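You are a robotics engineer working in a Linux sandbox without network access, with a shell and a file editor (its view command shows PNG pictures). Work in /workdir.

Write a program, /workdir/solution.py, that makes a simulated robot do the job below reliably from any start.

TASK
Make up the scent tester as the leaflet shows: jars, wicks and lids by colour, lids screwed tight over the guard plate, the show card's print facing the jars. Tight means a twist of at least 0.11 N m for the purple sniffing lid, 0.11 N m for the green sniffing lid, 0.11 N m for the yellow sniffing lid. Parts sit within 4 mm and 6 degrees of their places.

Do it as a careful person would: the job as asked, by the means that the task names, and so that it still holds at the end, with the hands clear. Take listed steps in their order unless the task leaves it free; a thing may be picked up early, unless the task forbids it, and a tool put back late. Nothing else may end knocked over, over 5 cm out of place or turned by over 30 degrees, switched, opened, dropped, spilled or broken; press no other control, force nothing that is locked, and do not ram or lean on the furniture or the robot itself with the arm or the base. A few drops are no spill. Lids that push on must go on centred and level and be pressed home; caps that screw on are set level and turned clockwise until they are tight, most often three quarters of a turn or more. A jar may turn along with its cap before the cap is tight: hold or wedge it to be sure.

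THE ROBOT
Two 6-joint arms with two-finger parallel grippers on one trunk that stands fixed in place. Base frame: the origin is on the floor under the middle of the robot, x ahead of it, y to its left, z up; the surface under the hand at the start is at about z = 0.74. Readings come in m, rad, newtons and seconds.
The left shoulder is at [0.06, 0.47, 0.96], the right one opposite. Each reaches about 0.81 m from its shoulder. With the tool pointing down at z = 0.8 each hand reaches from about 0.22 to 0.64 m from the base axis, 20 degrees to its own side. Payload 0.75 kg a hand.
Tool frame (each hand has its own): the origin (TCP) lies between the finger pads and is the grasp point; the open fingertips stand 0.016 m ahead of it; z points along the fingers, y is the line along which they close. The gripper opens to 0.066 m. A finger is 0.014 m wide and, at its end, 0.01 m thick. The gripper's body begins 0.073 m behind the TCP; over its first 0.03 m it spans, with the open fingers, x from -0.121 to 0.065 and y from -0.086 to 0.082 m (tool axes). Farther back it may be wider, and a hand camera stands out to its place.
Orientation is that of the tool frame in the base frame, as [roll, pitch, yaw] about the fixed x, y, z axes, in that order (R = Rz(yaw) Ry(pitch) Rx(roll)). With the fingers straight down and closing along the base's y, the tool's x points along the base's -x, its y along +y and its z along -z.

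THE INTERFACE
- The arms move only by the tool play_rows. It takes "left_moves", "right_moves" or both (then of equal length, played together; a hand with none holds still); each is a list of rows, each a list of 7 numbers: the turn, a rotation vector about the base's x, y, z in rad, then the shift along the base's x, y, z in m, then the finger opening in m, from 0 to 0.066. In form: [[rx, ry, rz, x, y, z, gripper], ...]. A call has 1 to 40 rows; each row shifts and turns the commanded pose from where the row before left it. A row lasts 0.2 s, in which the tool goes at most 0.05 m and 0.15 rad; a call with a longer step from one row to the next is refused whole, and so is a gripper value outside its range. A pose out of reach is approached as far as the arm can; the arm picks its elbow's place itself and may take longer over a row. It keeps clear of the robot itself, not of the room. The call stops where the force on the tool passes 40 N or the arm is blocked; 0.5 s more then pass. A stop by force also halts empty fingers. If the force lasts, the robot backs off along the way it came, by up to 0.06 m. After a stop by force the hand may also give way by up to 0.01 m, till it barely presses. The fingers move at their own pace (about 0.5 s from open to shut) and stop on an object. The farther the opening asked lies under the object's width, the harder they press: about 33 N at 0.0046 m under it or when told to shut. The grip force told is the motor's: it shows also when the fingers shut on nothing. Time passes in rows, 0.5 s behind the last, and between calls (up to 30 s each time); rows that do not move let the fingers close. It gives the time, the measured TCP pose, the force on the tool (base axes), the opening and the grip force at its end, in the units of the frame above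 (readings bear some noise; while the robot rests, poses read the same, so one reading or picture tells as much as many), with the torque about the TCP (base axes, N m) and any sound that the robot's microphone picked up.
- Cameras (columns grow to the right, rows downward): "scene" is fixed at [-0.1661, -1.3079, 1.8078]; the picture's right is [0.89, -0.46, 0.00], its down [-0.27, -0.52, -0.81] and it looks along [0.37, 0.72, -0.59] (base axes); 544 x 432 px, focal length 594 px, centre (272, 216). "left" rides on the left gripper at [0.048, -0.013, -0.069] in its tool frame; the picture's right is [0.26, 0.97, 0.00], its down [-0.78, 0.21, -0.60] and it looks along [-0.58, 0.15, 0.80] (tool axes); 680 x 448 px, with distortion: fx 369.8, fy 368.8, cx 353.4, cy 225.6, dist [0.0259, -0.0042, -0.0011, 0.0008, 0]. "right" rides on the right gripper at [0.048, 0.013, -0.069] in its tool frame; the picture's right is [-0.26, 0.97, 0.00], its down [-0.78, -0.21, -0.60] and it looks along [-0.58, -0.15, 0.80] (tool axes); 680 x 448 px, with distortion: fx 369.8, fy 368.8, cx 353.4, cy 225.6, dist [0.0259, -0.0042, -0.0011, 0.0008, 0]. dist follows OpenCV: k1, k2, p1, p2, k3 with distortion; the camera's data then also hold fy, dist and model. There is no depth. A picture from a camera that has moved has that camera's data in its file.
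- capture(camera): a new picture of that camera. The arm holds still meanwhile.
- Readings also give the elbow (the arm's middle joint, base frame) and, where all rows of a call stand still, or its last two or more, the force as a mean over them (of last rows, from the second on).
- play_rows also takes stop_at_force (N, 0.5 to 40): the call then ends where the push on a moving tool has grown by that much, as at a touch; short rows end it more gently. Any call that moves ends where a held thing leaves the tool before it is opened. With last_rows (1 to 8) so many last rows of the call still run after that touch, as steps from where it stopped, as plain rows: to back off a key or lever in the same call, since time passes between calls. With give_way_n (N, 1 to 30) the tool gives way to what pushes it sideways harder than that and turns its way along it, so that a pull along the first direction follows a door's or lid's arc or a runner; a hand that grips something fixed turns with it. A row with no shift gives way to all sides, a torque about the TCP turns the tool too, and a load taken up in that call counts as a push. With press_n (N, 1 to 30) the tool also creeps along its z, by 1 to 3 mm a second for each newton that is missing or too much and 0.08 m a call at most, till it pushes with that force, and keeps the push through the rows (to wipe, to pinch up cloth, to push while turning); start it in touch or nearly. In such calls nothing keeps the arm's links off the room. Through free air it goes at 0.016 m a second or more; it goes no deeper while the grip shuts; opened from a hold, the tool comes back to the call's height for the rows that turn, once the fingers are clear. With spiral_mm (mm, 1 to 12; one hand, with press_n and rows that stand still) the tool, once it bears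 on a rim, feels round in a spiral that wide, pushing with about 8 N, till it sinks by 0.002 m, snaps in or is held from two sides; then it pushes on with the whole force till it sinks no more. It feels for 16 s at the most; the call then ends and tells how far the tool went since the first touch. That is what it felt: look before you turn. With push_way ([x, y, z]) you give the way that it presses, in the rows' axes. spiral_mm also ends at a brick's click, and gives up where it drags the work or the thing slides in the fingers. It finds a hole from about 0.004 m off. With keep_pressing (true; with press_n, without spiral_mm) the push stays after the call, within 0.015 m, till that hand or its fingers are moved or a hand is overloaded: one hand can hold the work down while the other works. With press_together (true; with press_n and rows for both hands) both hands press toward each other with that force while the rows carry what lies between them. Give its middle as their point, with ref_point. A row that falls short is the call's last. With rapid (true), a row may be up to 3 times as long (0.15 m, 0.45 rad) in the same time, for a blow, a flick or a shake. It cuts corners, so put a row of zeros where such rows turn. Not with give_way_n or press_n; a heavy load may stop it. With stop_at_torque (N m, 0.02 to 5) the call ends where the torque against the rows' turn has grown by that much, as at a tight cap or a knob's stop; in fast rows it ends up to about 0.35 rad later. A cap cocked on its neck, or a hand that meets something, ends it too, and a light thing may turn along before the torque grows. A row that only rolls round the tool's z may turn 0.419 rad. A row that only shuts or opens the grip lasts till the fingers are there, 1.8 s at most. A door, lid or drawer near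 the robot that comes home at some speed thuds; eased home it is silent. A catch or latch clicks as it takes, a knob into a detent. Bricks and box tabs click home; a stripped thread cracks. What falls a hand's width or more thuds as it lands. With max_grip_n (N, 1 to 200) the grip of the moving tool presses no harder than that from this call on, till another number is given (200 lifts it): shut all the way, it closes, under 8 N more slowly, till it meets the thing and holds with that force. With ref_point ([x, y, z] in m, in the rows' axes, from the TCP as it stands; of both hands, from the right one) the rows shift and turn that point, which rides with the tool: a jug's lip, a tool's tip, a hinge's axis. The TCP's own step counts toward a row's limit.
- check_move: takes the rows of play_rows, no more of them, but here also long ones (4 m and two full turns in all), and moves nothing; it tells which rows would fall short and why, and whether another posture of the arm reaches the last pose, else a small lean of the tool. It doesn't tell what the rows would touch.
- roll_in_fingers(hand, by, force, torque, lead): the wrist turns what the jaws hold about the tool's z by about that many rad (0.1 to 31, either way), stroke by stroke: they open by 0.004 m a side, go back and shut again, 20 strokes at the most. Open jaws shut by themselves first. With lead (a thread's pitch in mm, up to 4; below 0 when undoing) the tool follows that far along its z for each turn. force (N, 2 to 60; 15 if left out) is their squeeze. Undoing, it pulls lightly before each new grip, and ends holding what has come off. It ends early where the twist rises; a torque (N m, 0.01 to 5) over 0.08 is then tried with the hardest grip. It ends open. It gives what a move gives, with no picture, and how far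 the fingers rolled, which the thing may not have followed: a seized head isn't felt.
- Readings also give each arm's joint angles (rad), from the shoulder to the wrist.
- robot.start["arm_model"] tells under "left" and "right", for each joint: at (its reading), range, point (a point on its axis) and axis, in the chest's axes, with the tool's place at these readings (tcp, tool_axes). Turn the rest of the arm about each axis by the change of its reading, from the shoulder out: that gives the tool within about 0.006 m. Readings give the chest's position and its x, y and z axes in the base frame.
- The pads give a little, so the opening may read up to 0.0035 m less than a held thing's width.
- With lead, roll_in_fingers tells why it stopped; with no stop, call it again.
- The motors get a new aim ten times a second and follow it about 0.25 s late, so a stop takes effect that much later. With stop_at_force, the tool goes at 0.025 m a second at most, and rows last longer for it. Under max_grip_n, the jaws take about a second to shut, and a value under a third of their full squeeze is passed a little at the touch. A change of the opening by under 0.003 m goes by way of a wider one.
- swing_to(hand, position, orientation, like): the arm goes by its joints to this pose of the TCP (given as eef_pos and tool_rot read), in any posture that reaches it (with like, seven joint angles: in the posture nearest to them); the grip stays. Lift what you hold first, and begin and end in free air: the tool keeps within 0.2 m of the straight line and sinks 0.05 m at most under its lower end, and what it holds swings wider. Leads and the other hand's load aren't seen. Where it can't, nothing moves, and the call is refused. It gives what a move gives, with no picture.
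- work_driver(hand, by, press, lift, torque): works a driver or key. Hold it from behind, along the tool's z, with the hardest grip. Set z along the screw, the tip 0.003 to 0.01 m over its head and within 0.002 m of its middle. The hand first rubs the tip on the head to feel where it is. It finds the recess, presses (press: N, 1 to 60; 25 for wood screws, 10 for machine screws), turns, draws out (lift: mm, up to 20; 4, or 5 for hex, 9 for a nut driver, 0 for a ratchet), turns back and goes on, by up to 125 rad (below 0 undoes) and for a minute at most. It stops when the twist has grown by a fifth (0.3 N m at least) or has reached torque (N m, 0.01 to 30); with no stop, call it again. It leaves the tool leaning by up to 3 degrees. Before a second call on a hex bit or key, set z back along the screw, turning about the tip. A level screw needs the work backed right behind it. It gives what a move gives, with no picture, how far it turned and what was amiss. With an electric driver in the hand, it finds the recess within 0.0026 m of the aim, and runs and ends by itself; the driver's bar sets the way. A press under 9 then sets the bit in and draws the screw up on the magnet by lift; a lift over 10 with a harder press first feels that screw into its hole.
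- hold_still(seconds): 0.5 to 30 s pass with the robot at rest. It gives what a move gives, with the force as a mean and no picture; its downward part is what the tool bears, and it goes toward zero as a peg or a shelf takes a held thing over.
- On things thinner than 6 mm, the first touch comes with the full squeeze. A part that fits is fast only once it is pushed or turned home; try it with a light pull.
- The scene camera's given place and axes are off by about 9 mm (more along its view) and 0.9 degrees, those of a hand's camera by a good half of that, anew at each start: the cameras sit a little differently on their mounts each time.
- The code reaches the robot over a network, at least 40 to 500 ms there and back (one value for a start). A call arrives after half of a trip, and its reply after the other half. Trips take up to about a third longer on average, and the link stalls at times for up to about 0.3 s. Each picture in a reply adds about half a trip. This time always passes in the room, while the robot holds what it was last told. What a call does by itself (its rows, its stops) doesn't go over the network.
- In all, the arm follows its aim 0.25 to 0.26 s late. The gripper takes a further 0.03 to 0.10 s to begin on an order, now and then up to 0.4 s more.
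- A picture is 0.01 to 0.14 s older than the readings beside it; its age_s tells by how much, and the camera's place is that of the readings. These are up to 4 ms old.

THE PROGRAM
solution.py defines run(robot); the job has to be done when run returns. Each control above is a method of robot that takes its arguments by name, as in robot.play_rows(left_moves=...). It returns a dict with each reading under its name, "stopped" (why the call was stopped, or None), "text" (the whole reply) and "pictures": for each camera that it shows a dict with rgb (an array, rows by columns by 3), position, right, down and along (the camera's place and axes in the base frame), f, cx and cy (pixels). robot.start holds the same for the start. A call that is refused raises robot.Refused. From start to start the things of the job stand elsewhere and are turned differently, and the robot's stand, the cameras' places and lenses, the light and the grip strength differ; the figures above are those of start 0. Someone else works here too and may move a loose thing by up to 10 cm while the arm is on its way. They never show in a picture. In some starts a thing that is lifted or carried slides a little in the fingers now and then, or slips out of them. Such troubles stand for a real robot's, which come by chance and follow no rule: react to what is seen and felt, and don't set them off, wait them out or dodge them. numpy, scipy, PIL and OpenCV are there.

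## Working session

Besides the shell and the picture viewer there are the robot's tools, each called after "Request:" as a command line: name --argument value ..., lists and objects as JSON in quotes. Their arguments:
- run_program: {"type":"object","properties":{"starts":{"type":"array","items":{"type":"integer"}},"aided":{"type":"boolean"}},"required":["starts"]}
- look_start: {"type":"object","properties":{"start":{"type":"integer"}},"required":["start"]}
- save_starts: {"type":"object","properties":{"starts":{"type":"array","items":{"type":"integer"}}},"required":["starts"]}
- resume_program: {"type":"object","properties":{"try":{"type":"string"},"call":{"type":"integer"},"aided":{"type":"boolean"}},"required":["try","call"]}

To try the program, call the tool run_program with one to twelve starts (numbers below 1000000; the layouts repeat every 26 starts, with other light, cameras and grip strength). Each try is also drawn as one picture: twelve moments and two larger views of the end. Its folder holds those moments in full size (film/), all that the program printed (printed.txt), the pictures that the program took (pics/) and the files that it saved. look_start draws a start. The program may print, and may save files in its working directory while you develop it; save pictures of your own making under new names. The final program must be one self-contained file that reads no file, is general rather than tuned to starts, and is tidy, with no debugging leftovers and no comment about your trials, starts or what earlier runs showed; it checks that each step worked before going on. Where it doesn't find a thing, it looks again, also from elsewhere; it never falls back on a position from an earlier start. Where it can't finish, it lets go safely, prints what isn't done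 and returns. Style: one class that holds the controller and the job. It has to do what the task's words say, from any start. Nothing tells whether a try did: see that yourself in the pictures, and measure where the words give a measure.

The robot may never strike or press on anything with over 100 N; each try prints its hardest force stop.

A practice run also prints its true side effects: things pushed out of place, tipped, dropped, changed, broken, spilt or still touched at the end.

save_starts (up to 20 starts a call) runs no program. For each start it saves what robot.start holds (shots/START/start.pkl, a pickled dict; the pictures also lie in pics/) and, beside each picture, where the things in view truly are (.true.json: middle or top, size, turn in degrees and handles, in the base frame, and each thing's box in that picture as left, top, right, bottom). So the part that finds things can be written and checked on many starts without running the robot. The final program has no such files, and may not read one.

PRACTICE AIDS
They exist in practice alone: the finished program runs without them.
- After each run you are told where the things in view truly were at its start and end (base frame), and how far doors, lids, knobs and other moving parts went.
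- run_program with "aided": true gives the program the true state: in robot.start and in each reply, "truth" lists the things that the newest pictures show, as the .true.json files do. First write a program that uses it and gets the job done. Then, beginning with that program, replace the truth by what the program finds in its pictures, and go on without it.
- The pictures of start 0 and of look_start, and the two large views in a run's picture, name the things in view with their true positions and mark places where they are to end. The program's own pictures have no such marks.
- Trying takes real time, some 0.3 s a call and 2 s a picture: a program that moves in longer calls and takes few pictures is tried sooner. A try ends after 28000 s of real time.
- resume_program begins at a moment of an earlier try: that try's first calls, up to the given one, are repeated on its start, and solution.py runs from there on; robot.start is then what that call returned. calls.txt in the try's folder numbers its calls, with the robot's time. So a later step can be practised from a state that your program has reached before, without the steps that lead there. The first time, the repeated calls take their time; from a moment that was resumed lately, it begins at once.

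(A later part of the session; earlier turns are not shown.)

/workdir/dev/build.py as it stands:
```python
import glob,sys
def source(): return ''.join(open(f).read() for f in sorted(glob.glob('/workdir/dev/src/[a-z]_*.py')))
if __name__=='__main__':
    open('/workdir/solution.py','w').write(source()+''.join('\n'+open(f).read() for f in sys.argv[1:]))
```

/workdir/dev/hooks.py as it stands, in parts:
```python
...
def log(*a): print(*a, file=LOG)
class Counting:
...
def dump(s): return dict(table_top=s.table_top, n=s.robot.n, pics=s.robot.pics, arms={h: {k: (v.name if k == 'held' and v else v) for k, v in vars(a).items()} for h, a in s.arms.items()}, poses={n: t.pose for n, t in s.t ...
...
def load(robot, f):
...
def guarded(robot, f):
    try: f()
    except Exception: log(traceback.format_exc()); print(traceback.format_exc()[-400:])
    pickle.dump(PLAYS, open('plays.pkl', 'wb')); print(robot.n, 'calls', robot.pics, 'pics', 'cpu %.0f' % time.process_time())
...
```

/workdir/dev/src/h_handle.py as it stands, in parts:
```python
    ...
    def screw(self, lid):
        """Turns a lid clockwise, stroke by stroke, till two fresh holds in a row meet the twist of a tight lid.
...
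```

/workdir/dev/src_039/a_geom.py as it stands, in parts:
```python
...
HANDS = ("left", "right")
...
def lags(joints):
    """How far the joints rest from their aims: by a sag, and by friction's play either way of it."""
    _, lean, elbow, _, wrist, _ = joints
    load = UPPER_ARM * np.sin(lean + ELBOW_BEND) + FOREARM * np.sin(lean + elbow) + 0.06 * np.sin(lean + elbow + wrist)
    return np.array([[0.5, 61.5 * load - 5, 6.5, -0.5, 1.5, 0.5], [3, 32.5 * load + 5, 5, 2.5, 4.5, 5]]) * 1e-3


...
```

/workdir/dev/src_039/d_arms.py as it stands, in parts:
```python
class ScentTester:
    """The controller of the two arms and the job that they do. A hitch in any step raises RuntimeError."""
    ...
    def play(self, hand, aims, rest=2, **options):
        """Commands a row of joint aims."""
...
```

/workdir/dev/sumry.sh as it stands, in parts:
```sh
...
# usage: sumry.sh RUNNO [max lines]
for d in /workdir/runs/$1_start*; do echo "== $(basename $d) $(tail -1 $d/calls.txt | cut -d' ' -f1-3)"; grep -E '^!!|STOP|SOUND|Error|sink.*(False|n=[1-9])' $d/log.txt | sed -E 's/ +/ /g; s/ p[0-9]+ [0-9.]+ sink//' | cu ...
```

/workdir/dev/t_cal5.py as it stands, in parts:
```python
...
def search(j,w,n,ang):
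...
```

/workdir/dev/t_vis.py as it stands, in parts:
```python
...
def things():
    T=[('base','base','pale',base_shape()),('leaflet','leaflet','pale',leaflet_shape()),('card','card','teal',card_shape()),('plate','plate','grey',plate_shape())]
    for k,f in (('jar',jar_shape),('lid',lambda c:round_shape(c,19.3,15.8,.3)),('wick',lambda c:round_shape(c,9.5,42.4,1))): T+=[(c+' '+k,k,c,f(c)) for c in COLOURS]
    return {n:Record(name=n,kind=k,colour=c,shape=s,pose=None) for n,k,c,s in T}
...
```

```bash
cd /workdir/runs; python3 - <<'E'
import glob,re,numpy as np
rows=[]
for d in sorted(glob.glob('03[5-8]_start*')+glob.glob('040_start*')):
    L=[re.sub(' +',' ',l) for l in open(d+'/log.txt')]
    cur=None
    for l in L:
        m=re.search(r'plan_stroke ======== (\w+) lid (\w+) n (\d+) tilt (-?\d+)',l)
        if m: cur=dict(d=d,c=m[1],hand=m[2],n=int(m[3]),tilt=int(m[4]),ev=[]); rows.append(cur); continue
        if cur is None: continue
        m=re.search(r'wrist_torque (\S+) turned (\S+) g (\d+) p \[ ?(\S+) (\S+) (\S+?)\]',l)
        if m: cur['ev'].append(('t',*map(float,m.groups()))); continue
        m=re.search(r'sight %s lid .* seat r\[ ?(\S+) (\S+) (\S+)\] t\[ ?(\S+) (\S+) (\S+)\]'%cur['c'],l)
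        if m: cur['ev'].append(('s',*map(float,m.groups())))
import pickle; pickle.dump(rows,open('/tmp/rows.pkl','wb'))
print(len(rows))
fin=np.array([[e for e in r['ev'] if e[0]=='s'][-1][6] for r in rows]); print('final seat z',np.percentile(fin,[0,10,50,90,100]))
for r in rows:
    ev=r['ev']; i=[k for k,e in enumerate(ev) if e[0]=='t' and e[2]>10.6]
    if not i: continue
    tail=ev[i[0]-1:]
    zs=[e[6] for e in tail if e[0]=='s']; ps=[e[6] for e in tail if e[0]=='t']
    tot=[e for e in ev if e[0]=='t'][-1][2]
    if max(zs[1:] or [0])>2.3 or tot>15 or max(ps)>13:
        print(r['d'][:14],r['c'],r['hand'],r['n'],r['tilt'],' '.join('S%.1f'%e[6] if e[0]=='s' else '%.1f:%.2f/%.1f'%(e[2],e[1],e[6]) for e in tail))
E
```

```text
152
final seat z [0.4 1.1 1.5 1.8 3.3]
035_start210 green left 29 7 9.8:0.02/12.8 10.7:0.06/12.2 11.6:0.10/12.2 S0.8 11.7:0.03/14.8 12.0:0.11/14.6 12.3:0.19/14.4 12.6:0.24/13.1 12.9:0.26/13.2 13.2:0.21/12.6 13.5:0.37/11.9 S0.5 13.8:0.27/13.4 13.9:0.27/12.9 14.0:0.21/12.3 14.1:0.12/11.2 14.2:0.34/11.6 S1.0
035_start213 purple right 19 23 S0.8 11.3:-0.03/13.6 11.6:0.00/13.2 11.9:-0.01/12.9 12.2:0.13/12.8 12.5:0.08/12.7 12.8:0.24/12.3 S0.1 13.1:0.22/11.7 13.4:0.07/12.0 13.7:0.19/12.2 14.0:0.25/11.6 14.3:0.11/11.4 14.6:0.23/11.5 S-0.0 14.9:0.29/11.3 15.2:0.20/12.0 15.5:0.21/12.1 15.8:0.33/11.2 S0.0 16.1:0.32/9.3 S0.4
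035_start213 green right 51 0 10.5:0.07/15.6 11.4:0.04/15.4 11.7:0.05/15.2 12.0:0.11/15.2 12.3:0.22/14.7 12.6:0.13/13.2 12.9:0.37/12.0 S0.4 13.2:0.36/8.5 S1.2
035_start218 yellow left 25 15 10.1:0.02/12.6 11.0:-0.03/12.3 11.3:0.03/12.3 11.6:-0.02/12.2 11.9:0.06/11.9 12.2:0.19/11.8 S0.6 12.5:0.20/13.8 12.8:0.10/13.7 13.1:0.27/13.5 13.4:0.12/13.2 13.7:0.21/12.7 14.0:0.05/12.7 14.3:0.24/12.6 14.6:0.27/12.3 S0.6 14.9:0.19/10.5 15.2:0.24/10.8 15.5:0.40/11.1 S0.6 15.8:0.18/11.4 15.9:0.03/12.2 16.0:0.31/11.4 S1.3
035_start220 purple left 51 0 10.5:0.04/13.5 11.4:0.05/10.7 11.7:0.01/10.5 12.0:0.12/10.2 12.3:0.23/9.9 12.6:0.25/10.0 12.9:0.22/9.4 13.2:0.43/9.6 S0.8 13.5:0.25/8.1 13.6:0.18/8.2 13.7:0.21/12.4 13.8:0.42/12.3 S1.8
035_start220 green right 20 15 10.0:0.05/15.2 10.9:0.07/14.6 11.8:0.04/14.6 S0.9 11.9:0.01/12.0 12.2:0.16/11.8 12.5:0.32/11.9 S0.6 12.8:0.11/11.6 12.9:0.02/11.6 13.0:0.39/11.6 S1.3
036_start240 purple right 23 15 10.2:0.00/12.6 11.1:-0.01/12.5 11.4:0.02/12.4 S1.0 11.5:0.02/13.3 11.8:0.03/13.1 12.1:0.17/13.3 12.4:0.28/12.8 12.7:0.06/11.7 13.0:0.27/11.0 13.3:0.30/10.0 S0.4 13.6:0.34/9.8 S1.1
036_start241 yellow left 51 0 10.5:0.07/9.5 11.4:0.05/9.5 11.7:0.04/9.4 12.0:0.10/9.3 12.3:0.22/9.3 12.6:0.41/9.0 S1.0 12.9:0.06/13.0 13.0:0.41/12.9 S2.4
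036_start247 purple left 51 0 10.5:0.02/15.1 11.4:0.04/13.2 11.7:0.06/13.3 12.0:0.16/12.9 12.3:0.28/12.8 12.6:0.33/12.6 S0.8 12.9:0.34/12.2 S1.4
036_start250 purple right 27 15 S-0.3 14.9:0.30/10.3 15.2:0.05/10.7 15.5:0.20/10.7 15.8:0.27/11.0 16.1:0.21/11.1 16.4:0.33/10.5 S0.2 16.7:0.12/9.7 16.8:0.35/9.9 S0.6
036_start254 purple right 23 15 10.2:0.04/12.2 11.1:-0.01/11.7 11.4:0.03/11.7 S1.0 11.5:0.01/10.3 11.8:0.05/10.2 12.1:0.12/10.3 12.4:0.15/10.0 12.7:0.28/10.1 13.0:0.09/10.2 13.3:0.25/10.6 13.6:0.23/10.6 S0.3 13.7:0.03/10.9 14.0:0.23/11.1 14.3:0.27/11.1 14.6:0.17/11.3 14.9:0.31/11.1 S0.3 15.2:0.21/9.1 15.3:0.19/9.3 15.4:0.08/9.0 15.5:0.35/9.0 S0.9
037_start264 yellow left 31 7 10.4:0.05/7.2 11.3:0.10/6.0 11.6:0.10/5.7 11.9:0.09/5.7 12.2:0.13/6.0 12.5:0.26/6.4 S0.6 12.8:0.17/10.8 13.1:0.33/10.8 S0.5 13.2:0.34/15.3 S1.3
037_start265 purple right 19 23 10.4:0.07/13.4 11.3:0.01/12.5 S1.4 11.6:0.02/9.5 11.9:0.02/10.9 12.2:0.02/11.1 12.5:0.15/9.6 12.8:0.19/9.8 13.1:0.30/9.3 S0.7 13.4:0.19/12.1 13.7:0.03/12.4 14.0:0.13/12.6 14.3:0.22/11.8 14.6:0.18/11.8 14.9:0.29/11.5 S0.5 15.2:0.20/13.0 15.5:0.04/14.0 15.8:0.12/14.4 16.1:0.27/14.3 16.4:0.11/15.3 16.7:0.25/14.8 S0.4 17.0:0.24/12.5 17.3:0.05/13.4 17.6:0.17/13.7 17.9:0.36/13.1 S0.5 18.0:0.19/11.5 18.1:0.40/11.6 S2.1
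037_start265 green right 51 0 S1.7 11.4:0.05/11.2 11.7:0.03/10.7 12.0:0.07/11.3 12.3:0.06/10.7 12.6:0.20/10.5 12.9:0.25/9.2 13.2:0.07/9.0 13.5:0.22/8.2 13.8:0.21/8.1 14.1:0.19/12.4 14.4:0.40/8.9 S0.6 14.5:0.08/9.9 14.6:0.22/8.6 14.7:0.26/8.3 14.8:0.24/8.3 14.9:0.21/8.4 S0.6 15.2:0.30/15.9 15.5:-0.04/9.9 15.8:0.25/11.1 16.1:0.16/13.0 16.4:0.19/13.0 16.7:0.32/11.4 S0.7 16.8:0.06/10.8 16.9:0.34/10.6 S1.7
037_start266 purple right 23 15 10.2:0.03/14.8 11.1:0.08/13.9 11.4:0.05/13.4 11.5:-0.00/13.3 S1.2 11.8:0.02/14.8 12.1:0.03/14.5 12.4:0.09/14.6 12.7:0.21/14.2 13.0:0.18/12.9 13.3:0.36/11.9 S0.4 13.4:0.04/12.2 13.5:0.35/12.6 S1.2
037_start276 purple right 25 15 S1.6 11.0:0.01/13.9 11.3:0.00/13.8 11.6:0.07/13.9 11.9:0.06/13.7 12.2:0.11/13.6 12.5:0.19/13.2 S0.5 12.8:0.21/9.8 13.1:0.36/9.7 S0.4 13.2:0.31/13.8 S1.8
037_start277 yellow right 14 15 10.5:0.05/14.0 10.9:0.03/13.6 S1.2 11.8:-0.00/12.2 12.1:0.01/12.3 12.2:0.08/12.2 S0.7 12.5:0.09/11.3 12.8:0.37/11.1 S0.5 12.9:0.31/12.4 S1.2
038_start288 yellow right 50 0 S2.3 11.2:0.09/15.7 11.5:0.09/8.7 11.8:0.02/9.4 12.1:0.03/11.4 12.4:-0.03/10.9 12.7:0.04/10.1 13.0:0.25/8.6 13.3:0.21/10.3 13.6:0.29/15.9 13.9:0.13/12.6 14.2:0.37/10.9 S0.6 14.3:0.44/8.1 S1.5
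038_start294 purple left 25 7 S1.5 11.0:0.02/11.2 11.3:0.05/10.8 11.6:0.01/10.8 11.9:0.02/10.7 12.2:0.05/10.3 12.5:0.21/10.1 S0.4 12.8:0.34/13.8 S0.3 12.9:0.28/8.6 13.0:0.49/8.7 S1.2
038_start304 yellow right 21 15 S1.4 11.4:0.02/10.3 11.7:0.01/9.7 12.0:-0.03/9.2 12.3:0.09/9.5 12.5:0.16/9.4 S0.4 12.8:0.29/9.2 13.1:0.42/9.8 S0.3 13.2:0.32/13.9 S1.1
038_start306 purple right 23 15 10.2:0.03/13.7 11.1:-0.00/12.9 11.4:0.02/12.8 11.5:0.03/12.8 S1.3 11.8:0.02/8.3 12.1:0.02/8.5 12.4:0.13/8.7 12.7:0.19/9.1 13.0:0.28/9.8 13.3:0.27/10.0 13.6:0.21/10.4 13.7:0.14/10.5 S0.8 14.0:0.36/10.9 S0.7 14.1:0.19/10.0 14.2:0.17/10.0 14.3:0.37/9.8 S2.0
040_start1045 purple right 19 23 10.4:0.03/19.1 11.3:0.05/18.1 S1.5 11.6:-0.02/12.0 11.9:0.01/12.1 12.2:0.03/12.1 12.5:0.12/11.6 12.8:0.15/11.6 13.1:0.37/11.6 S0.9 13.2:0.23/9.3 13.3:0.39/9.5 S1.4
040_start1045 green right 51 0 S1.6 11.4:0.07/14.4 11.7:0.03/9.8 12.0:0.03/10.8 12.3:0.12/11.2 12.6:0.21/11.0 12.9:0.42/10.6 S0.6 13.0:0.06/9.6 13.1:0.45/9.7 S1.6
040_start1047 purple right 40 0 10.1:0.09/13.3 11.0:-0.02/12.4 11.3:0.07/12.0 11.6:0.03/11.8 11.9:0.04/11.7 12.2:0.06/11.6 S0.7 12.5:0.14/11.0 12.8:0.25/11.8 13.1:0.25/10.6 13.4:0.23/10.4 13.7:0.20/10.2 14.0:0.35/13.4 S0.6 14.1:0.11/9.7 14.2:0.34/11.2 S1.5
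040_start1047 green right 46 0 10.4:0.04/10.0 11.3:0.06/9.9 11.6:0.01/9.6 11.9:0.07/9.5 12.2:0.10/9.4 12.5:0.24/11.1 12.8:0.30/11.3 13.1:0.20/12.5 13.4:0.24/10.3 13.7:0.29/8.9 14.0:0.18/15.6 S0.7 14.3:0.17/11.8 14.6:0.25/9.6 14.9:0.00/9.3 15.2:0.25/11.1 15.5:0.13/10.1 15.8:0.22/10.5 16.1:0.34/12.0 S0.5 16.2:0.42/9.1 S1.4
```

```bash
cd /workdir/runs; for s in 1045 1047; do grep -hE 'wrist_torque|sight .* lid.*seat|plan_stroke' 040_start$s/log.txt | sed -E 's/ +/ /g; s/share.*seat//; s/wrist_torque//' | cut -d' ' -f2,5- | awk '/green lid right|green lid left/{p=1} /yellow/{p=0} p' | cut -c1-100; done
```

```text
411 plan_stroke ======== green lid right n 51 tilt 0
413 sight green lid  r[ -0.0 0.4 0.0] t[ -1.0 -0.6 6.5]
416  0.05 turned 1.4 g 12 p [ -0.90 -0.70 16.80]
417  0.07 turned 2.3 g 15 p [ 0.20 -1.70 11.70]
418  0.05 turned 3.2 g 16 p [ -0.30 0.60 15.20]
419  0.07 turned 4.1 g 16 p [ -1.20 0.50 11.20]
420  0.04 turned 5.0 g 15 p [ -0.50 0.80 13.00]
421  0.05 turned 5.5 g 15 p [ -0.60 0.50 11.20]
426 sight green lid  r[ -0.1 0.4 0.0] t[ -0.6 -0.3 4.0]
430  0.02 turned 6.4 g 13 p [ -0.50 -0.10 17.60]
431  0.05 turned 7.3 g 13 p [ -0.70 -1.30 14.20]
432  0.05 turned 8.2 g 13 p [ -2.10 -0.90 14.10]
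433  0.06 turned 9.1 g 13 p [ -1.10 0.10 13.30]
434  0.10 turned 10.0 g 12 p [ -1.30 0.00 12.80]
435  0.04 turned 10.5 g 12 p [ -0.60 0.10 14.70]
440 sight green lid  r[ 0.2 0.2 0.0] t[ -0.6 -0.2 1.6]
442  0.07 turned 11.4 g 12 p [ -0.10 -0.10 14.40]
443  0.03 turned 11.7 g 16 p [ -0.20 0.50 9.80]
444  0.03 turned 12.0 g 16 p [ -0.40 0.20 10.80]
445  0.12 turned 12.3 g 16 p [ -0.40 0.30 11.20]
446  0.21 turned 12.6 g 16 p [ -0.10 0.40 11.00]
447  0.42 turned 12.9 g 16 p [ -0.40 -0.60 10.60]
451 sight green lid  r[ 0.2 0.1 -0.0] t[ -0.6 -0.0 0.6]
454  0.06 turned 13.0 g 15 p [ -0.90 -0.40 9.60]
455  0.45 turned 13.1 g 15 p [ -0.80 -0.20 9.70]
460 sight green lid  r[ -0.2 -0.4 0.0] t[ -0.7 0.0 1.6]
353 plan_stroke ======== green lid right n 46 tilt 0
355 sight green lid  r[ 0.8 -0.8 0.0] t[ -0.6 -0.1 6.5]
359  0.02 turned 1.4 g 13 p [ 0.30 -0.40 15.40]
360  0.04 turned 2.3 g 13 p [ 0.30 0.20 16.20]
361  0.06 turned 3.2 g 13 p [ 0.20 -0.00 13.50]
362  0.06 turned 4.1 g 13 p [ 0.20 -0.80 12.70]
363  0.02 turned 5.0 g 13 p [ -0.30 0.50 14.90]
368 sight green lid  r[ 0.2 -1.0 0.0] t[ -0.8 0.2 4.1]
371  0.02 turned 5.9 g 14 p [ 0.30 0.50 13.80]
372  0.05 turned 6.8 g 13 p [ 0.40 -0.10 12.50]
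373  0.06 turned 7.7 g 13 p [ -0.00 -0.60 11.50]
374  0.09 turned 8.6 g 13 p [ -0.30 0.20 11.30]
375  0.03 turned 9.5 g 13 p [ -0.30 0.00 10.70]
380 sight green lid  r[ -0.6 -0.3 -0.0] t[ -0.3 0.1 2.0]
384  0.04 turned 10.4 g 14 p [ 0.30 1.00 10.00]
385  0.06 turned 11.3 g 14 p [ 0.30 0.70 9.90]
386  0.01 turned 11.6 g 13 p [ 0.30 1.40 9.60]
387  0.07 turned 11.9 g 14 p [ 0.90 1.40 9.50]
388  0.10 turned 12.2 g 13 p [ 1.30 1.20 9.40]
389  0.24 turned 12.5 g 14 p [ 1.40 0.80 11.10]
390  0.30 turned 12.8 g 14 p [ 0.60 0.10 11.30]
391  0.20 turned 13.1 g 14 p [ 0.70 -0.30 12.50]
392  0.24 turned 13.4 g 14 p [ 0.60 -0.00 10.30]
393  0.29 turned 13.7 g 12 p [ 1.50 -0.90 8.90]
394  0.18 turned 14.0 g 13 p [ 0.60 -0.80 15.60]
399 sight green lid  r[ -0.2 -0.2 -0.0] t[ -0.1 -0.3 0.7]
406  0.17 turned 14.3 g 12 p [ -0.10 -0.30 11.80]
407  0.25 turned 14.6 g 14 p [ -0.50 -0.60 9.60]
408  0.00 turned 14.9 g 14 p [ 1.50 -0.90 9.30]
409  0.25 turned 15.2 g 15 p [ -0.40 0.10 11.10]
410  0.13 turned 15.5 g 12 p [ -0.40 -0.20 10.10]
411  0.22 turned 15.8 g 13 p [ 0.10 0.30 10.50]
412  0.34 turned 16.1 g 13 p [ 0.10 0.20 12.00]
416 sight green lid  r[ -0.4 -0.5 -0.0] t[ -0.4 -0.1 0.5]
422  0.42 turned 16.2 g 19 p [ 0.50 0.00 9.10]
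427 sight green lid  r[ 0.5 -1.1 0.0] t[ -0.5 -0.2 1.4]
```

```bash
cd /workdir/dev; cat > t_st.py <<'E'
from rv import *
import sys
P=pickle.load(open('/workdir/runs/%s/plays.pkl'%sys.argv[1],'rb')); a,b=int(sys.argv[2]),int(sys.argv[3])
prev=None
for p in P:
    if a<=p[0]<=b:
        n,h,aim,q=p[:4]; sag,play=lags(q)
        s='%d pos-in-band %s'%(n,((aim+sag-q)/play).round(1))
        if len(p)>6: s+=' want-got %s lead %s free %d'%(((p[6]-q)*1e3).round(0),((aim+sag-p[6])/play).round(1),p[7])
        print(s.replace('  ',' ').replace('.00','').replace('0 ',' '))
print(lags(q)*1e3,q)
E
python3 t_st.py 040_start1045 413 448; echo; python3 t_st.py 040_start1047 384 395
```

```text
414 pos-in-band [ 1.2  1.1 -0.6 -1.3  0.9 -0.40] want-got [ 1  1 -8 -2  8 -1] lead [ 0.9  1  1 -0.4 -1 -0.10] free 1
416 pos-in-band [ -0.5 -0.7 -0.6 -0.4  0.3  1] want-got [   3  2 -1  1 -0] lead [ -0.7 -0.9 -0.9 -0.1 -  1] free 0
417 pos-in-band [ -0.6  0.8  0.8  0.3  1.5  0.90] want-got [ -3 -5  2  1  7 -0] lead [ 0.3  1  0.5 -0.1 -  1] free 0
418 pos-in-band [ -0.2 -0.9  0.2 -1.2 -0.3  1.40] want-got [ 2  3 -2 -4 -1  2] lead [ -1 -1  0.5  0.2 -  1] free 0
419 pos-in-band [ 1.2  0.8 -0.4  0.7  1  0.70] want-got [ 1 -4    3  5 -2] lead [ 1  1 -0.5 -0.6 -  1] free 0
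42 pos-in-band [ 0.7 -0.8 -2  1.9  1.8  1.70] want-got [   5 -11  3  8  4] lead [ 0.6 -1  0.2  0.6 -  1] free 0
421 pos-in-band [ 0.6  0.4  3.4  0.9 -3.6  1] want-got [ 1 -14 22  1 -16  0] lead [ 0.3  1 -1  0.6 -  1] free 0
422 pos-in-band [ 0.2  0.1 -0.2 - -0.2  0.10]
425 pos-in-band [ 0.1 -0.4 -2  0.5  2 -1.60] want-got [ -2 15 -15 -  9 -3] lead [ 0.7 -1  1  0.5   -1] free 1
427 pos-in-band [ -  0.5  2.4 - -2.1 -0] want-got [ 3 -11 17 -1 -1  2] lead [ -0.9  1 -1  0.2  0.1 -0.50] free 1
428 pos-in-band [ 0.9  0.5  0.5 -0.4 -0.2 -0.30] want-got [ -   - -1 -3 -1] lead [ 1  0.5  0.5    0.4 -0.10] free 1
43 pos-in-band [ - -0.7  1.8 -1.9 -1.7  1.10] want-got [ 2  7  4 -6 -7  1] lead [ -0.9 -1  1  0.3 -  1] free 0
431 pos-in-band [ 0.4  1.3 -0.2    1.8  1.50] want-got [ -2  7 -5  2  8  2] lead [ 1  1  0.9 -0.8 -  1] free 0
432 pos-in-band [ -0.2  1  0.4 -0.4  0.3  0.40] want-got [ 2  1  7 -2  2 -3] lead [ -0.9  1 -0.9  0.4 -  1] free 0
433 pos-in-band [ 0.7  0.8 -0.1  2.1  1.2  1] want-got [ -1  6 -5  6  5  0] lead [ 0.9  0.6  1 -0.4 -  1] free 0
434 pos-in-band [ 0.1  0.9  1.5  0.3 -1.9 -0.20] want-got [ 2 -3 12 -1 -9 -6] lead [ -0.6  1 -0.9  0.8 -  1] free 0
435 pos-in-band [ 0.6 -0.6  0.8  1.8 -0.6 -0.70] want-got [ -1  8 -1  5 -3 -8] lead [ 0.9 -1  1 -0.2 -  1] free 0
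436 pos-in-band [ -0.1   -0.2  0.3  0.2 -0.10]
439 pos-in-band [   0.4  1.7 -0.4 -0.6 -0.90] want-got [ 3 -15 13 -3 -3  0] lead [ -0.9  1 -1  0.9   -1] free 1
442 pos-in-band [ 0.7 -0.8  1.9  0.5 -1.9  1.60] want-got [ -1  5  5  3 -8  3] lead [ 1 -1  1 -0.6 -  1] free 0
443 pos-in-band [ -0.5  1  0.7  0.7 -  0.50] want-got [ 1   -1  1 - -3] lead [ -0.7  1  0.9  0.5 -  1] free 0
444 pos-in-band [ 0.4  0.2  0.1  1.1 -0.5  1.30] want-got [ -  1  2  2 -2  1] lead [ 0.5  0.1 -0.3  0.1 -  1] free 0
445 pos-in-band [   0.4  1.7  0.8 -1.4  1.80] want-got [  -  6  1 -6  4] lead [ -0.1  0.4  0.6  0.4 -  1] free 0
446 pos-in-band [ 0.5 -0.1  0.9  0.4 -0.5  3.90] want-got [   3 -   -2 14] lead [ 0.4 -0.2  1  0.2 -  1] free 0
447 pos-in-band [   0.9  0.7  0.8 -0.7  5.70] want-got [ -1 -  4  2 -1 23] lead [ 0.3  0.9 -0.1  0.1 -0.4  1] free 0
448 pos-in-band [ -0.2   -0.2  0.8  0.2  0.40]
[[  0.50  31.11   6.50  -0.50   1.50   0.50]
 [  3.00  24.08   5.00   2.50   4.50   5.00]] [  0.75   1.03   0.68  -0.05   1.40  -0.17]

384 pos-in-band [ - -0.3 -1.5  2.2  1.4  0.60] want-got [ -2  5 -12  5  6 -2] lead [ 0.8 -0.6  1  0.2 -  1] free 0
385 pos-in-band [ -1.3  1 -1  1.3 -0.7  0.90] want-got [ -1 -1    1 -3 -0] lead [ -1  1 -1  0.8 -  1] free 0
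386 pos-in-band [ -0.8 -0.3 -0.5 - -0.8  1] want-got [ -  1 -3 -1 -4  0] lead [ -0.7 -0.4  0.1  0.2 -  1] free 0
387 pos-in-band [ -1.3  0.6 -1.8  1.3 -0.4  0.70] want-got [ -3  2 -5  4 -2 -1] lead [ -0.3  0.6 -0.8 -0.1 -  1] free 0
388 pos-in-band [ -1.8  0.9 -1.6  0.6 -0.5  2] want-got [ -2  1 -3   -2  5] lead [ -1  0.9 -0.9  0.6 -  1] free 0
389 pos-in-band [ -1.6  0.6  0.4 -0.4 -2.3  2.70] want-got [ -2 -  6 -2 -1  8] lead [ -1  0.7 -0.8  0.3 -  1] free 0
39 pos-in-band [ -1.3 -0.4  3.1 -0.2 -3.4  5.20] want-got [ -1 -3 11   -11 21] lead [ -0.9 -0.3  1 -0.3 -1  1] free 0
391 pos-in-band [ -0.9 -0.9  2.8 -0.5 -3  2.20] want-got [ -1    9 -2 -9  6] lead [ -0.7 -0.9  1  0.1 -1  1] free 0
392 pos-in-band [ -0.7  0.4  0.5 -0.5 -0.6  3.70] want-got [ -1  3 -2 -  1 13] lead [ -0.4  0.3  1 -0.3 -0.9  1] free 0
393 pos-in-band [ -0.8  0.7  1.2 -2.2 -0.2  4.60] want-got [ - -6  9 -5 -2 18] lead [ -0.7  0.9 -0.7 -0.1  0.3  1] free 0
394 pos-in-band [ -0.6 -1.1  6.1 -1 -5.6  2.40] want-got [ -1 -3 25 - -24  7] lead [ -0.4 -1  1 -0.8 -0.4  1] free 0
395 pos-in-band [ 0.2 -  1 -0.5 -1.5  0.10]
[[  0.50  31.19   6.50  -0.50   1.50   0.50]
 [  3.00  24.13   5.00   2.50   4.50   5.00]] [  0.84   1.05   0.62   0.06   1.48   2.26]
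```

```bash
cd /workdir/dev; cat x1.py | head -30; ls ../runs/040_start1045/ ../runs/040_start1047 | tr '\n' ' '; cd ../runs; python3 - <<'E'
import pickle,numpy as np
rows=pickle.load(open('/tmp/rows.pkl','rb'))
import collections
by=collections.defaultdict(list)
for r in rows:
    ev=r['ev']; rise=0; lo=None
    for e in ev:
        if e[0]=='s': lo=None; continue
        h=e[6]+min(e[2],12.6)*2.8/6.283
        if lo is not None: rise=max(rise,h-lo)
        lo=h if lo is None else min(lo,h)
    by[r['tilt']].append((round(rise,1),r['d'][:3]+r['d'][9:],r['c'][0]))
for t in sorted(by):
    v=sorted(by[t])[::-1]; print(t,len(v),'median',np.median([x[0] for x in v]),v[:12])
E
```

```text
def run(robot):
    robot = Counting(robot)
    s = load(robot, '021_start4/ck_0574.pkl')
    for h, a in s.arms.items():
        a.held = None; a.aim = a.joints - lags(a.joints)[0]
    s.arms['right'].width = .02; s.arms['left'].width = 0
    T = s.tool('right'); print(T.round(3)); print(s.tool('left').round(3))
    way = backed_off(T)[:3,3]-T[:3,3]; print(way)
    print('clouds', cKDTree(s.hand_cloud('left')).query(s.hand_cloud('right'))[0].min())
    r = robot.check_move(right_moves=[[0,0,0]+list(way/4)+[.02]]*4); print(r['text'])
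    for k in range(4):
        r = robot.play_rows(right_moves=[[0,0,0]+list(way/4)+[.02]]+[[0]*6+[.02]]); s.note(r)
        print(r['right_eef_pos'], r['right_force'], r['stopped'], r['text'].split('\n')[-1][:200], cKDTree(s.hand_cloud('left')).query(s.hand_cloud('right'))[0].min())
    robot.capture(camera='scene')
    print(r['text'])
../runs/040_start1045/: calls.txt ck_0036.pkl ck_0054.pkl ck_0064.pkl ck_0073.pkl ck_0083.pkl ck_0095.pkl ck_0104.pkl ck_0116.pkl ck_0127.pkl ck_0141.pkl ck_0149.pkl ck_0159.pkl ck_0168.pkl ck_0188.pkl ck_0199.pkl ck_0213.pkl ck_0223.pkl ck_0236.pkl ck_0245.pkl ck_0255.pkl ck_0264.pkl ck_0276.pkl ck_0287.pkl ck_0300.pkl ck_0381.pkl ck_0390.pkl ck_0411.pkl ck_0460.pkl ck_0468.pkl ck_0485.pkl ck_0542.pkl ck_0555.pkl ck_0579.pkl film film.png log.txt pics plays.pkl printed.txt solution.py v  ../runs/040_start1047: calls.txt ck_0036.pkl ck_0054.pkl ck_0066.pkl ck_0081.pkl ck_0090.pkl ck_0102.pkl ck_0113.pkl ck_0126.pkl ck_0136.pkl ck_0150.pkl ck_0158.pkl ck_0170.pkl ck_0178.pkl ck_0190.pkl ck_0200.pkl ck_0209.pkl ck_0218.pkl ck_0232.pkl ck_0244.pkl ck_0259.pkl ck_0329.pkl ck_0338.pkl ck_0353.pkl ck_0427.pkl ck_0437.pkl ck_0458.pkl ck_0525.pkl ck_0535.pkl ck_0562.pkl film film.png log.txt pics plays.pkl printed.txt solution.py v 0 110 median 1.1 [(10.0, '037271', 'p'), (7.7, '038288', 'y'), (7.5, '037265', 'g'), (7.0, '0401047', 'p'), (6.7, '0401047', 'g'), (6.7, '035213', 'g'), (6.1, '035219', 'p'), (4.9, '037272', 'p'), (4.3, '035220', 'p'), (4.1, '035210', 'y'), (3.9, '0401045', 'g'), (3.9, '038309', 'p')]
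7 21 median 0.5 [(3.5, '036247', 'g'), (3.1, '035209', 'y'), (2.7, '035212', 'y'), (1.4, '038299', 'g'), (1.4, '037264', 'y'), (1.1, '037264', 'y'), (0.9, '036241', 'g'), (0.6, '036241', 'p'), (0.5, '038288', 'g'), (0.5, '037264', 'g'), (0.5, '037261', 'y'), (0.5, '036253', 'y')]
15 17 median 0.6 [(2.7, '038306', 'p'), (2.4, '036254', 'p'), (1.9, '036250', 'p'), (1.1, '035211', 'y'), (0.8, '036250', 'p'), (0.8, '035225', 'y'), (0.8, '035218', 'y'), (0.7, '035220', 'g'), (0.6, '038304', 'y'), (0.6, '038296', 'y'), (0.6, '036252', 'y'), (0.5, '037266', 'p')]
23 4 median 0.6000000000000001 [(2.3, '037265', 'p'), (0.8, '035213', 'p'), (0.4, '0401045', 'p'), (0.4, '036255', 'g')]
```

```bash
cd /workdir/dev; cat > x2.py <<'E'
_wt0 = ScentTester.wrist_torque
def _wt2(s, h):
    r = _wt0(s, h); a = s.arms[h]; sag, play = lags(a.joints)
    F, M = np.array(s.reply[h + '_force']), np.array(s.reply[h + '_moment'])
    tr = s.robot.capture(camera=h); t = tr['truth']; t = t['things'] if isinstance(t, dict) else t
    z = {x['name'][:7] + x['name'][-3:]: x.get('middle', [0, 0, 0])[2] for x in t if 'green' in x['name'] or 'guard' in x['name']}
    log('      F%s M%s aim-q %s' % (F.round(0), M, ((a.aim - a.joints) * 1e3).round(0)), z)
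    return r
ScentTester.wrist_torque = _wt2
def run(robot):
    robot = Counting(robot)
    s = load(robot, '040_start1045/ck_0411.pkl')
    guarded(robot, lambda: s.screw(s.things['green lid']))
E
python3 build.py hooks.py x2.py; sed -n 409,413p ../runs/040_start1045/calls.txt
```

```text
409 747.7 s play_rows
410 748.9 s play_rows
411 749.1 s capture
412 754.9 s play_rows
413 755.0 s capture
```

Request:
resume_program --try "040_start1045" --call 411 --aided true

```text
start 1045: the program ran to its end; ended at 869 s after 74 calls; force stops 0; side effects: none; picture: runs/041_start1045/film.png
truly, at the start (base frame, m): tester base middle [0.501, -0.092, 0.754], turned 178.0 degrees; purple scent jar middle [0.673, 0.085, 0.77], turned 76.0 degrees; purple scent wick middle [0.576, 0.174, 0.762], turned 62.0 degrees; green scent jar middle [0.452, 0.105, 0.77], turned -156.0 degrees; green scent wick middle [0.673, 0.159, 0.762], turned 64.0 degrees; yellow scent jar middle [0.546, 0.081, 0.77], turned -143.0 degrees; yellow scent wick middle [0.48, 0.167, 0.762], turned 37.0 degrees; guard plate middle [0.679, -0.161, 0.747], turned -102.0 degrees; teal show card middle [0.687, -0.373, 0.801], turned -88.0 degrees; purple sniffing lid middle [0.526, -0.365, 0.748], turned -124.0 degrees; green sniffing lid middle [0.553, -0.254, 0.748], turned -75.0 degrees; yellow sniffing lid middle [0.469, -0.291, 0.748], turned 78.0 degrees; small left-foot grey bear slipper middle [0.487, 0.361, 0.773], turned -88.0 degrees; small right-foot purple rabbit slipper middle [0.488, 0.458, 0.768], turned 85.0 degrees
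truly, at the end (base frame, m): tester base middle [0.501, -0.092, 0.754], turned 178.0 degrees; purple scent jar middle [0.567, -0.084, 0.782], turned -3.0 degrees; purple scent wick middle [0.568, -0.085, 0.788], turned 28.0 degrees; green scent jar middle [0.501, -0.082, 0.782], turned 177.0 degrees; green scent wick middle [0.502, -0.084, 0.788], turned 43.0 degrees; yellow scent jar middle [0.435, -0.08, 0.782], turned 178.0 degrees; yellow scent wick middle [0.435, -0.08, 0.788], turned 50.0 degrees; guard plate middle [0.5, -0.082, 0.792], turned 178.0 degrees; teal show card middle [0.687, -0.373, 0.801], turned -88.0 degrees; purple sniffing lid middle [0.567, -0.084, 0.809], turned -21.0 degrees; green sniffing lid middle [0.501, -0.082, 0.809], turned -48.0 degrees; yellow sniffing lid middle [0.469, -0.291, 0.748], turned 78.0 degrees; small right-foot purple rabbit slipper middle [0.488, 0.458, 0.768], turned 85.0 degrees; small left-foot grey bear slipper middle [0.487, 0.361, 0.773], turned -88.0 degrees; card holder middle [0.688, -0.373, 0.752], turned -88.0 degrees; tester leaflet middle [0.882, -0.128, 0.873], turned -99.0 degrees
485 calls 25 pics cpu 5
```

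```bash
cd /workdir/runs; sed -E 's/ +/ /g; s/\.00//g; s/share.*seat//; s/\[ /[/g' 041_start1045/log.txt | grep -vE 'sight base|fingers' | cut -c1-190
```

```text
 412 p0 747.2 plan_stroke ======== green lid right n 51 tilt 0
 413 p0 752.9 travel right r[0.0 -0.2 0.1] t[0.1 0.7 2.0] q[0.74 1.01 0.61 -0.05 1.50 -2.54]
 414 p1 752.9 sight green lid  r[-0.3 0.4 -0.0] t[-0.8 -0.4 6.5]
 415 p1 755.2 slide r[-0.2 0.2 0.3] t[-1.8 -0.4 0.7] Fz 3
 416 p1 756.5 settle r[-0.0 -0.1 0.3] t[-0.9 0.1 0.2]
 418 p1 762.0 wrist_torque 0.05 turned 1.4 g 13 p [-0.10 0.30 19.60]
 F[-1 -2 -4] M[0.16 -0.17 0.05] aim-q [1 -44 -6 1 -4 3] {'green sjar': 0, 'green sick': 0, 'guard pate': 0, 'green slid': 0}
 420 p2 765.0 wrist_torque 0.03 turned 2.3 g 13 p [-0.30 -0.10 14.80]
 F[-0 -0 4] M[-0.11 0.10 0.03] aim-q [1 -5 -13 1 1 6] {'green sjar': 0, 'green sick': 0, 'guard pate': 0, 'green slid': 0}
 422 p3 768.0 wrist_torque 0.05 turned 3.2 g 12 p [-0.20 -0.20 14.40]
 F[-1 0 2] M[-0.17 0.10 0.05] aim-q [0 -8 -10 0 -0 8] {'green sjar': 0, 'green sick': 0, 'guard pate': 0, 'green slid': 0}
 424 p4 771.1 wrist_torque 0.05 turned 4.1 g 13 p [-0.30 -0.20 14.30]
 F[-10 -9 -1] M[0.14 -0.12 0.05] aim-q [-1 -17 3 3 -10 2] {'green sjar': 0, 'green sick': 0, 'guard pate': 0, 'green slid': 0}
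 426 p5 774.1 wrist_torque 0.05 turned 5.0 g 13 p [-0 0.40 17.70]
 F[-1 -1 -6] M[0.12 -0.18 0.05] aim-q [-1 -47 -1 0 -9 3] {'green sjar': 0, 'green sick': 0, 'guard pate': 0, 'green slid': 0}
 428 p6 776.3 wrist_torque 0.06 turned 5.5 g 13 p [0.30 0.30 13.30]
 F[-8 -8 1] M[0.20 -0.16 0.06] aim-q [-0 -6 -6 4 -4 1] {'green sjar': 0, 'green sick': 0, 'guard pate': 0, 'green slid': 0}
 434 p8 790.5 sight green lid  r[-0.5 0.4 -0.0] t[-0.3 0.3 4.1]
 434 p8 790.5 settle r[0.0 -0.2 -0.3] t[-0.4 0.0 -0.6]
 436 p8 796.4 wrist_torque 0.04 turned 6.4 g 13 p [0.20 0.30 16]
 F[-2 -2 -6] M[0.23 -0.25 0.04] aim-q [1 -47 -6 1 -4 4] {'green sjar': 0, 'green sick': 0, 'guard pate': 0, 'green slid': 0}
 438 p9 799.5 wrist_torque 0.06 turned 7.3 g 13 p [-0.50 -0.20 13.20]
 F[9 8 9] M[-0.18 0.19 0.06] aim-q [-1 -5 -11 2 -1 4] {'green sjar': 0, 'green sick': 0, 'guard pate': 0, 'green slid': 0}
 440 p10 802.5 wrist_torque -0.03 turned 8.2 g 13 p [-0.60 0 12.80]
 F[7 6 7] M[-0.19 0.16 -0.03] aim-q [-0 -6 -9 1 1 3] {'green sjar': 0, 'green sick': 0, 'guard pate': 0, 'green slid': 0}
 442 p11 805.5 wrist_torque 0.03 turned 9.1 g 12 p [-0.60 -0 12.40]
 F[11 8 9] M[-0.21 0.23 0.03] aim-q [1 -1 -19 4 6 1] {'green sjar': 0, 'green sick': 0, 'guard pate': 0, 'green slid': 0}
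 444 p12 808.6 wrist_torque 0.05 turned 10.0 g 13 p [-0.30 0.30 12.10]
 F[-9 -8 2] M[0.01 -0.03 0.05] aim-q [-2 -2 -16 5 1 3] {'green sjar': 0, 'green sick': 0, 'guard pate': 0, 'green slid': 0}
 446 p13 810.8 wrist_torque 0.05 turned 10.5 g 12 p [-0.10 0.30 11.90]
 F[-10 -10 -0] M[0.13 -0.23 0.05] aim-q [-3 -7 -7 7 -8 -1] {'green sjar': 0, 'green sick': 0, 'guard pate': 0, 'green slid': 0}
 452 p15 825.0 sight green lid  r[0.1 0.3 0.0] t[-0.3 0.2 1.7]
 453 p15 826.6 slide r[0.1 0.1 0.2] t[0.8 -0.4 1.9] Fz 2
 453 p15 826.6 settle r[0.1 0.1 0.2] t[0.8 -0.4 0.9]
 455 p15 832.1 wrist_torque 0.02 turned 11.4 g 13 p [-0.30 -1.20 9.40]
 F[8 8 10] M[-0.21 0.29 0.02] aim-q [-2 -25 14 -5 -16 1] {'green sjar': 0, 'green sick': 0, 'guard pate': 0, 'green slid': 0}
 457 p16 833.9 wrist_torque 0.03 turned 11.7 g 13 p [0.10 -1 9.80]
 F[5 5 -4] M[0.13 -0.06 0.03] aim-q [1 -60 7 -5 -5 4] {'green sjar': 0, 'green sick': 0, 'guard pate': 0, 'green slid': 0}
 459 p17 835.7 wrist_torque 0.05 turned 12.0 g 13 p [0.30 -0.50 12.10]
 F[-2 -3 -5] M[0.23 -0.23 0.05] aim-q [1 -54 5 -5 -9 10] {'green sjar': 0, 'green sick': 0, 'guard pate': 0, 'green slid': 0}
 461 p18 837.5 wrist_torque 0.14 turned 12.3 g 13 p [-0.30 -0.20 11.30]
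 F[-8 -9 -3] M[0.24 -0.27 0.14] aim-q [2 -17 -5 -3 1 16] {'green sjar': 0, 'green sick': 0, 'guard pate': 0, 'green slid': 0}
 463 p19 839.9 wrist_torque 0.18 turned 12.6 g 15 p [-0.50 -0.50 9]
 F[-9 -9 1] M[-0.02 -0.16 0.18] aim-q [2 -4 -18 -3 9 13] {'green sjar': 0, 'green sick': 0, 'guard pate': 0, 'green slid': 0}
 465 p20 842.2 wrist_torque 0.33 turned 12.9 g 16 p [-0.70 -0.70 8.20]
 F[-8 -8 -1] M[0.23 -0.17 0.33] aim-q [0 -6 -21 2 17 18] {'green sjar': 0, 'green sick': 0, 'guard pate': 0, 'green slid': 0}
 470 p22 850.5 sight green lid  r[0.4 -0.1 -0.0] t[-0.5 -0.0 0.6]
 471 p22 852.1 slide r[0.0 0.4 -0.0] t[-0.5 -2.0 -1.7] Fz 3
 475 p22 857.1 settle r[0.3 -0.0 0.0] t[-0.0 0.3 -1.1]
 477 p22 861.5 wrist_torque 0.07 turned 13.0 g 15 p [-0.60 -0.40 10.10]
 F[-6 -5 6] M[-0.02 -0.15 0.07] aim-q [-2 -4 -14 1 5 1] {'green sjar': 0, 'green sick': 0, 'guard pate': 0, 'green slid': 0}
 479 p23 862.9 wrist_torque 0.40 turned 13.1 g 15 p [-1 -0.30 10]
 F[0 0 7] M[-0.12 0.19 0.40] aim-q [2 -8 -9 -1 4 31] {'green sjar': 0, 'green sick': 0, 'guard pate': 0, 'green slid': 0}
 485 p25 868.8 sight green lid  r[0.2 -0.4 0.0] t[-0.7 0.1 1.4]
```

```bash
cd /workdir/dev; cat > t_fr.py <<'E'
from rv import *
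out=[]
for d in sorted(glob.glob('/workdir/runs/03[5-8]_start*')+glob.glob('/workdir/runs/040_start*')):
    P=pickle.load(open(d+'/plays.pkl','rb'))
    for hand in HANDS:
        up,dn=[],[]; prev=None
        for p in P:
            if p[1]!=hand: continue
            n,h,aim,q=p[:4]; sag,play=lags(q)
            if prev is not None and len(p)>6 and p[7] and play[1]>0.017:
                lead=((aim+sag-p[6])/play)[1]; pos=((aim+sag-q)/play)[1]
                if lead<-.95 and q[1]-prev[1]<-0.004: up.append(pos)
                if lead>.95 and q[1]-prev[1]>0.004: dn.append(pos)
            prev=q
        if len(up)>5 and len(dn)>5: out.append((np.median(up),np.median(dn),np.percentile(up,90),d[-12:],hand))
a=np.array([o[:3] for o in out]); print(len(a)); print(np.percentile(a,[0,5,25,50,75,95,100],axis=0))
for o in sorted(out)[-12:]: print(np.round(o[:3],2),o[3:])
print([ (np.round(o[:3],2),o[3:]) for o in out if '104' in o[3] or '271' in o[3] or '288' in o[3]])
E
python3 t_fr.py; grep -n "ON_THREAD\|RELEASED =" src/c_pictures.py; sed -n 1,30p src/c_pictures.py; sed -n '/    def fit(/,/    def evidence/p' src/e_seeing.py
```

```text
100
[[ -1.15   0.84  -0.96]
 [ -1.10   0.90  -0.93]
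 [ -1.02   0.95  -0.80]
 [ -0.95   0.99  -0.70]
 [ -0.89   1.03  -0.60]
 [ -0.79   1.07  -0.47]
 [ -0.77   1.10  -0.13]]
[ -0.82   1.02  -0.60] ('037_start276', 'right')
[ -0.82   0.84  -0.62] ('038_start288', 'right')
[ -0.82   1.01  -0.58] ('035_start208', 'right')
[ -0.81   0.95  -0.53] ('035_start220', 'right')
[ -0.81   0.98  -0.43] ('035_start213', 'right')
[ -0.80   0.92  -0.50] ('038_start274', 'right')
[ -0.79   0.89  -0.55] ('038_start286', 'right')
[ -0.79   0.99  -0.52] ('40_start1045', 'right')
[ -0.79   0.97  -0.45] ('036_start248', 'right')
[ -0.79   0.89  -0.58] ('037_start272', 'right')
[ -0.78   0.93  -0.58] ('037_start274', 'right')
[ -0.77   0.95  -0.47] ('037_start271', 'right')
[(array([ -1.02,   1.00,  -0.68]), ('037_start271', 'left')), (array([ -0.77,   0.95,  -0.47]), ('037_start271', 'right')), (array([ -1.02,   1.06,  -0.78]), ('038_start288', 'left')), (array([ -0.82,   0.84,  -0.62]), ('038_start288', 'right')), (array([ -1.02,   1.07,  -0.86]), ('40_start1045', 'left')), (array([ -0.79,   0.99,  -0.52]), ('40_start1045', 'right')), (array([ -0.94,   0.95,  -0.65]), ('40_start1047', 'left')), (array([ -0.84,   0.98,  -0.13]), ('40_start1047', 'right'))]
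21:RELEASED = np.array([0.08, 0.08, 0.08, 0.002, 0.002, 0.004])
22:ON_THREAD = np.array([0.03, 0.03, 0.01, 0.0005, 0.0005, 0.003])


# ---------------------------------------------------------------- pictures

# Hue range, saturation range and the width in pixels of print or glare that is closed over.
PALETTE = {"purple": (235, 300, 0.22, 1, 7), "green": (80, 145, 0.2, 1, 7), "yellow": (38, 65, 0.42, 1, 7),
           "teal": (148, 205, 0.14, 1, 13), "table": (15, 42, 0.17, 0.42, 1),
           "grey": (0, 360, 0, 0.15, 1), "pale": (0, 360, 0, 0.17, 7)}

# The weights of red, green and blue that tell a colour from grey, even under glare.
TINTS = {"purple": (0.3, -1, 0.7), "green": (-0.6, 1, -0.4), "yellow": (0.3, 0.7, -1), "teal": (-1, 0.5, 0.5)}

# How far a fit may turn and shift a thing, about and along its x, y and z.
UNCALIBRATED = np.array([0.06, 0.06, 0.1, 0.01, 0.01, 0.015])
ON_TABLE = np.array([0.002, 0.002, 0.3, 0.01, 0.01, 0.0003])
IN_HOLDER = np.array([0.03, 0.002, 0.1, 0.005, 0.005, 0.0005])
ANYHOW = np.array([0.3, 0.3, 0.3, 0.01, 0.01, 0.01])
NEAR = np.array([0.005, 0.005, 0.1, 0.004, 0.004, 0.001])
OTHER_EYE = np.array([0.01, 0.01, 0.02, 0.003, 0.003, 0.003])
SEATED = np.array([0.01, 0.01, 0.02, 0.001, 0.001, 0.001])
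RELEASED = np.array([0.08, 0.08, 0.08, 0.002, 0.002, 0.004])
ON_THREAD = np.array([0.03, 0.03, 0.01, 0.0005, 0.0005, 0.003])
IN_FINGERS = np.array([0.02, 0.1, 0.02, 0.003, 0.001, 0.003])
ACROSS_FINGERS = np.array([0.02, 0.001, 0.02, 0.0001, 0.001, 0.0001])


def project(view, points):
    """Pixels of points given in the camera's frame."""
    depth = np.maximum(points[..., 2], 0.005)
    u, v = np.clip(points[..., 0] / depth, -4, 4), np.clip(points[..., 1] / depth, -4, 4)
    def fit(self, thing, views, start, spread, pivot=None, reaches=(14, 8, 4, 2.5, 2), nudge=(0, 0, 0, 0, 0, 0)):
        """Lays a thing's edges on those in the views. spread: how far it may turn and shift about pivot.

        The search begins a nudge away from start; what the views leave open goes back to start.
        Gives the pose, the number of edge samples that were met and expected, and the share of the two."""
        pivot = footing(start) if pivot is None else pivot
        edges, inner, step = thing.shape.edges, inv(pivot) @ start, np.array(nudge, float)
        for reach in reaches:
            pose, traces, expected = pivot @ motion(step) @ inner, [], 0
            for view in views:
                index, faint = self.visible_edges(thing, pose, view)
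                if reach > 4 and (~faint).sum() >= 12:
                    index, faint = index[~faint], faint[~faint]
                expected += len(index) - 0.4 * faint.sum()
                if len(index):
                    local = inv(view.camera) @ pose
                    found, normals, good = trace_edges(
                        view, apply(local, edges.point[index]), edges.tangent[index] @ local[:3, :3].T,
                        edges.inward[index] @ local[:3, :3].T, np.where(faint, "plain", edges.colour[index]), reach)
                    traces.append((view, apply(inner, edges.point[index[good]]), found[good], normals[good]))
            if not traces:
                return Record(pose=start, share=0.0, met=0, expected=0)
            for scale in (reach / 2, reach / 4, reach / 6, reach / 6):
                misses, slopes = [], []
                for view, points, found, normals in traces:
                    local, moved = inv(view.camera) @ pivot, apply(motion(step), points)
                    seen = apply(local, moved)
                    misses.append(((found - project(view, seen)) * normals).sum(1))
                    pull = normals * view.focal / seen[:, 2:]
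                    pull = np.c_[pull, -(pull * seen[:, :2]).sum(1) / seen[:, 2]] @ local[:3, :3]
                    slopes.append(np.c_[np.cross(moved - step[3:], pull), pull])
                miss, slope = np.concatenate(misses), np.vstack(slopes)
                weighted = slope.T / (1 + (miss / scale) ** 2) / max(1.0, scale) ** 2
                information = weighted @ slope + np.diag(spread ** -2.0)
                step = step + np.linalg.solve(information, weighted @ miss - step / spread ** 2)
        met = int((abs(miss) < 1.0).sum())
        return Record(pose=pivot @ motion(step) @ inner, share=met / max(expected, met), met=met, expected=expected)

    def evidence(self, thing, view, colour):
```

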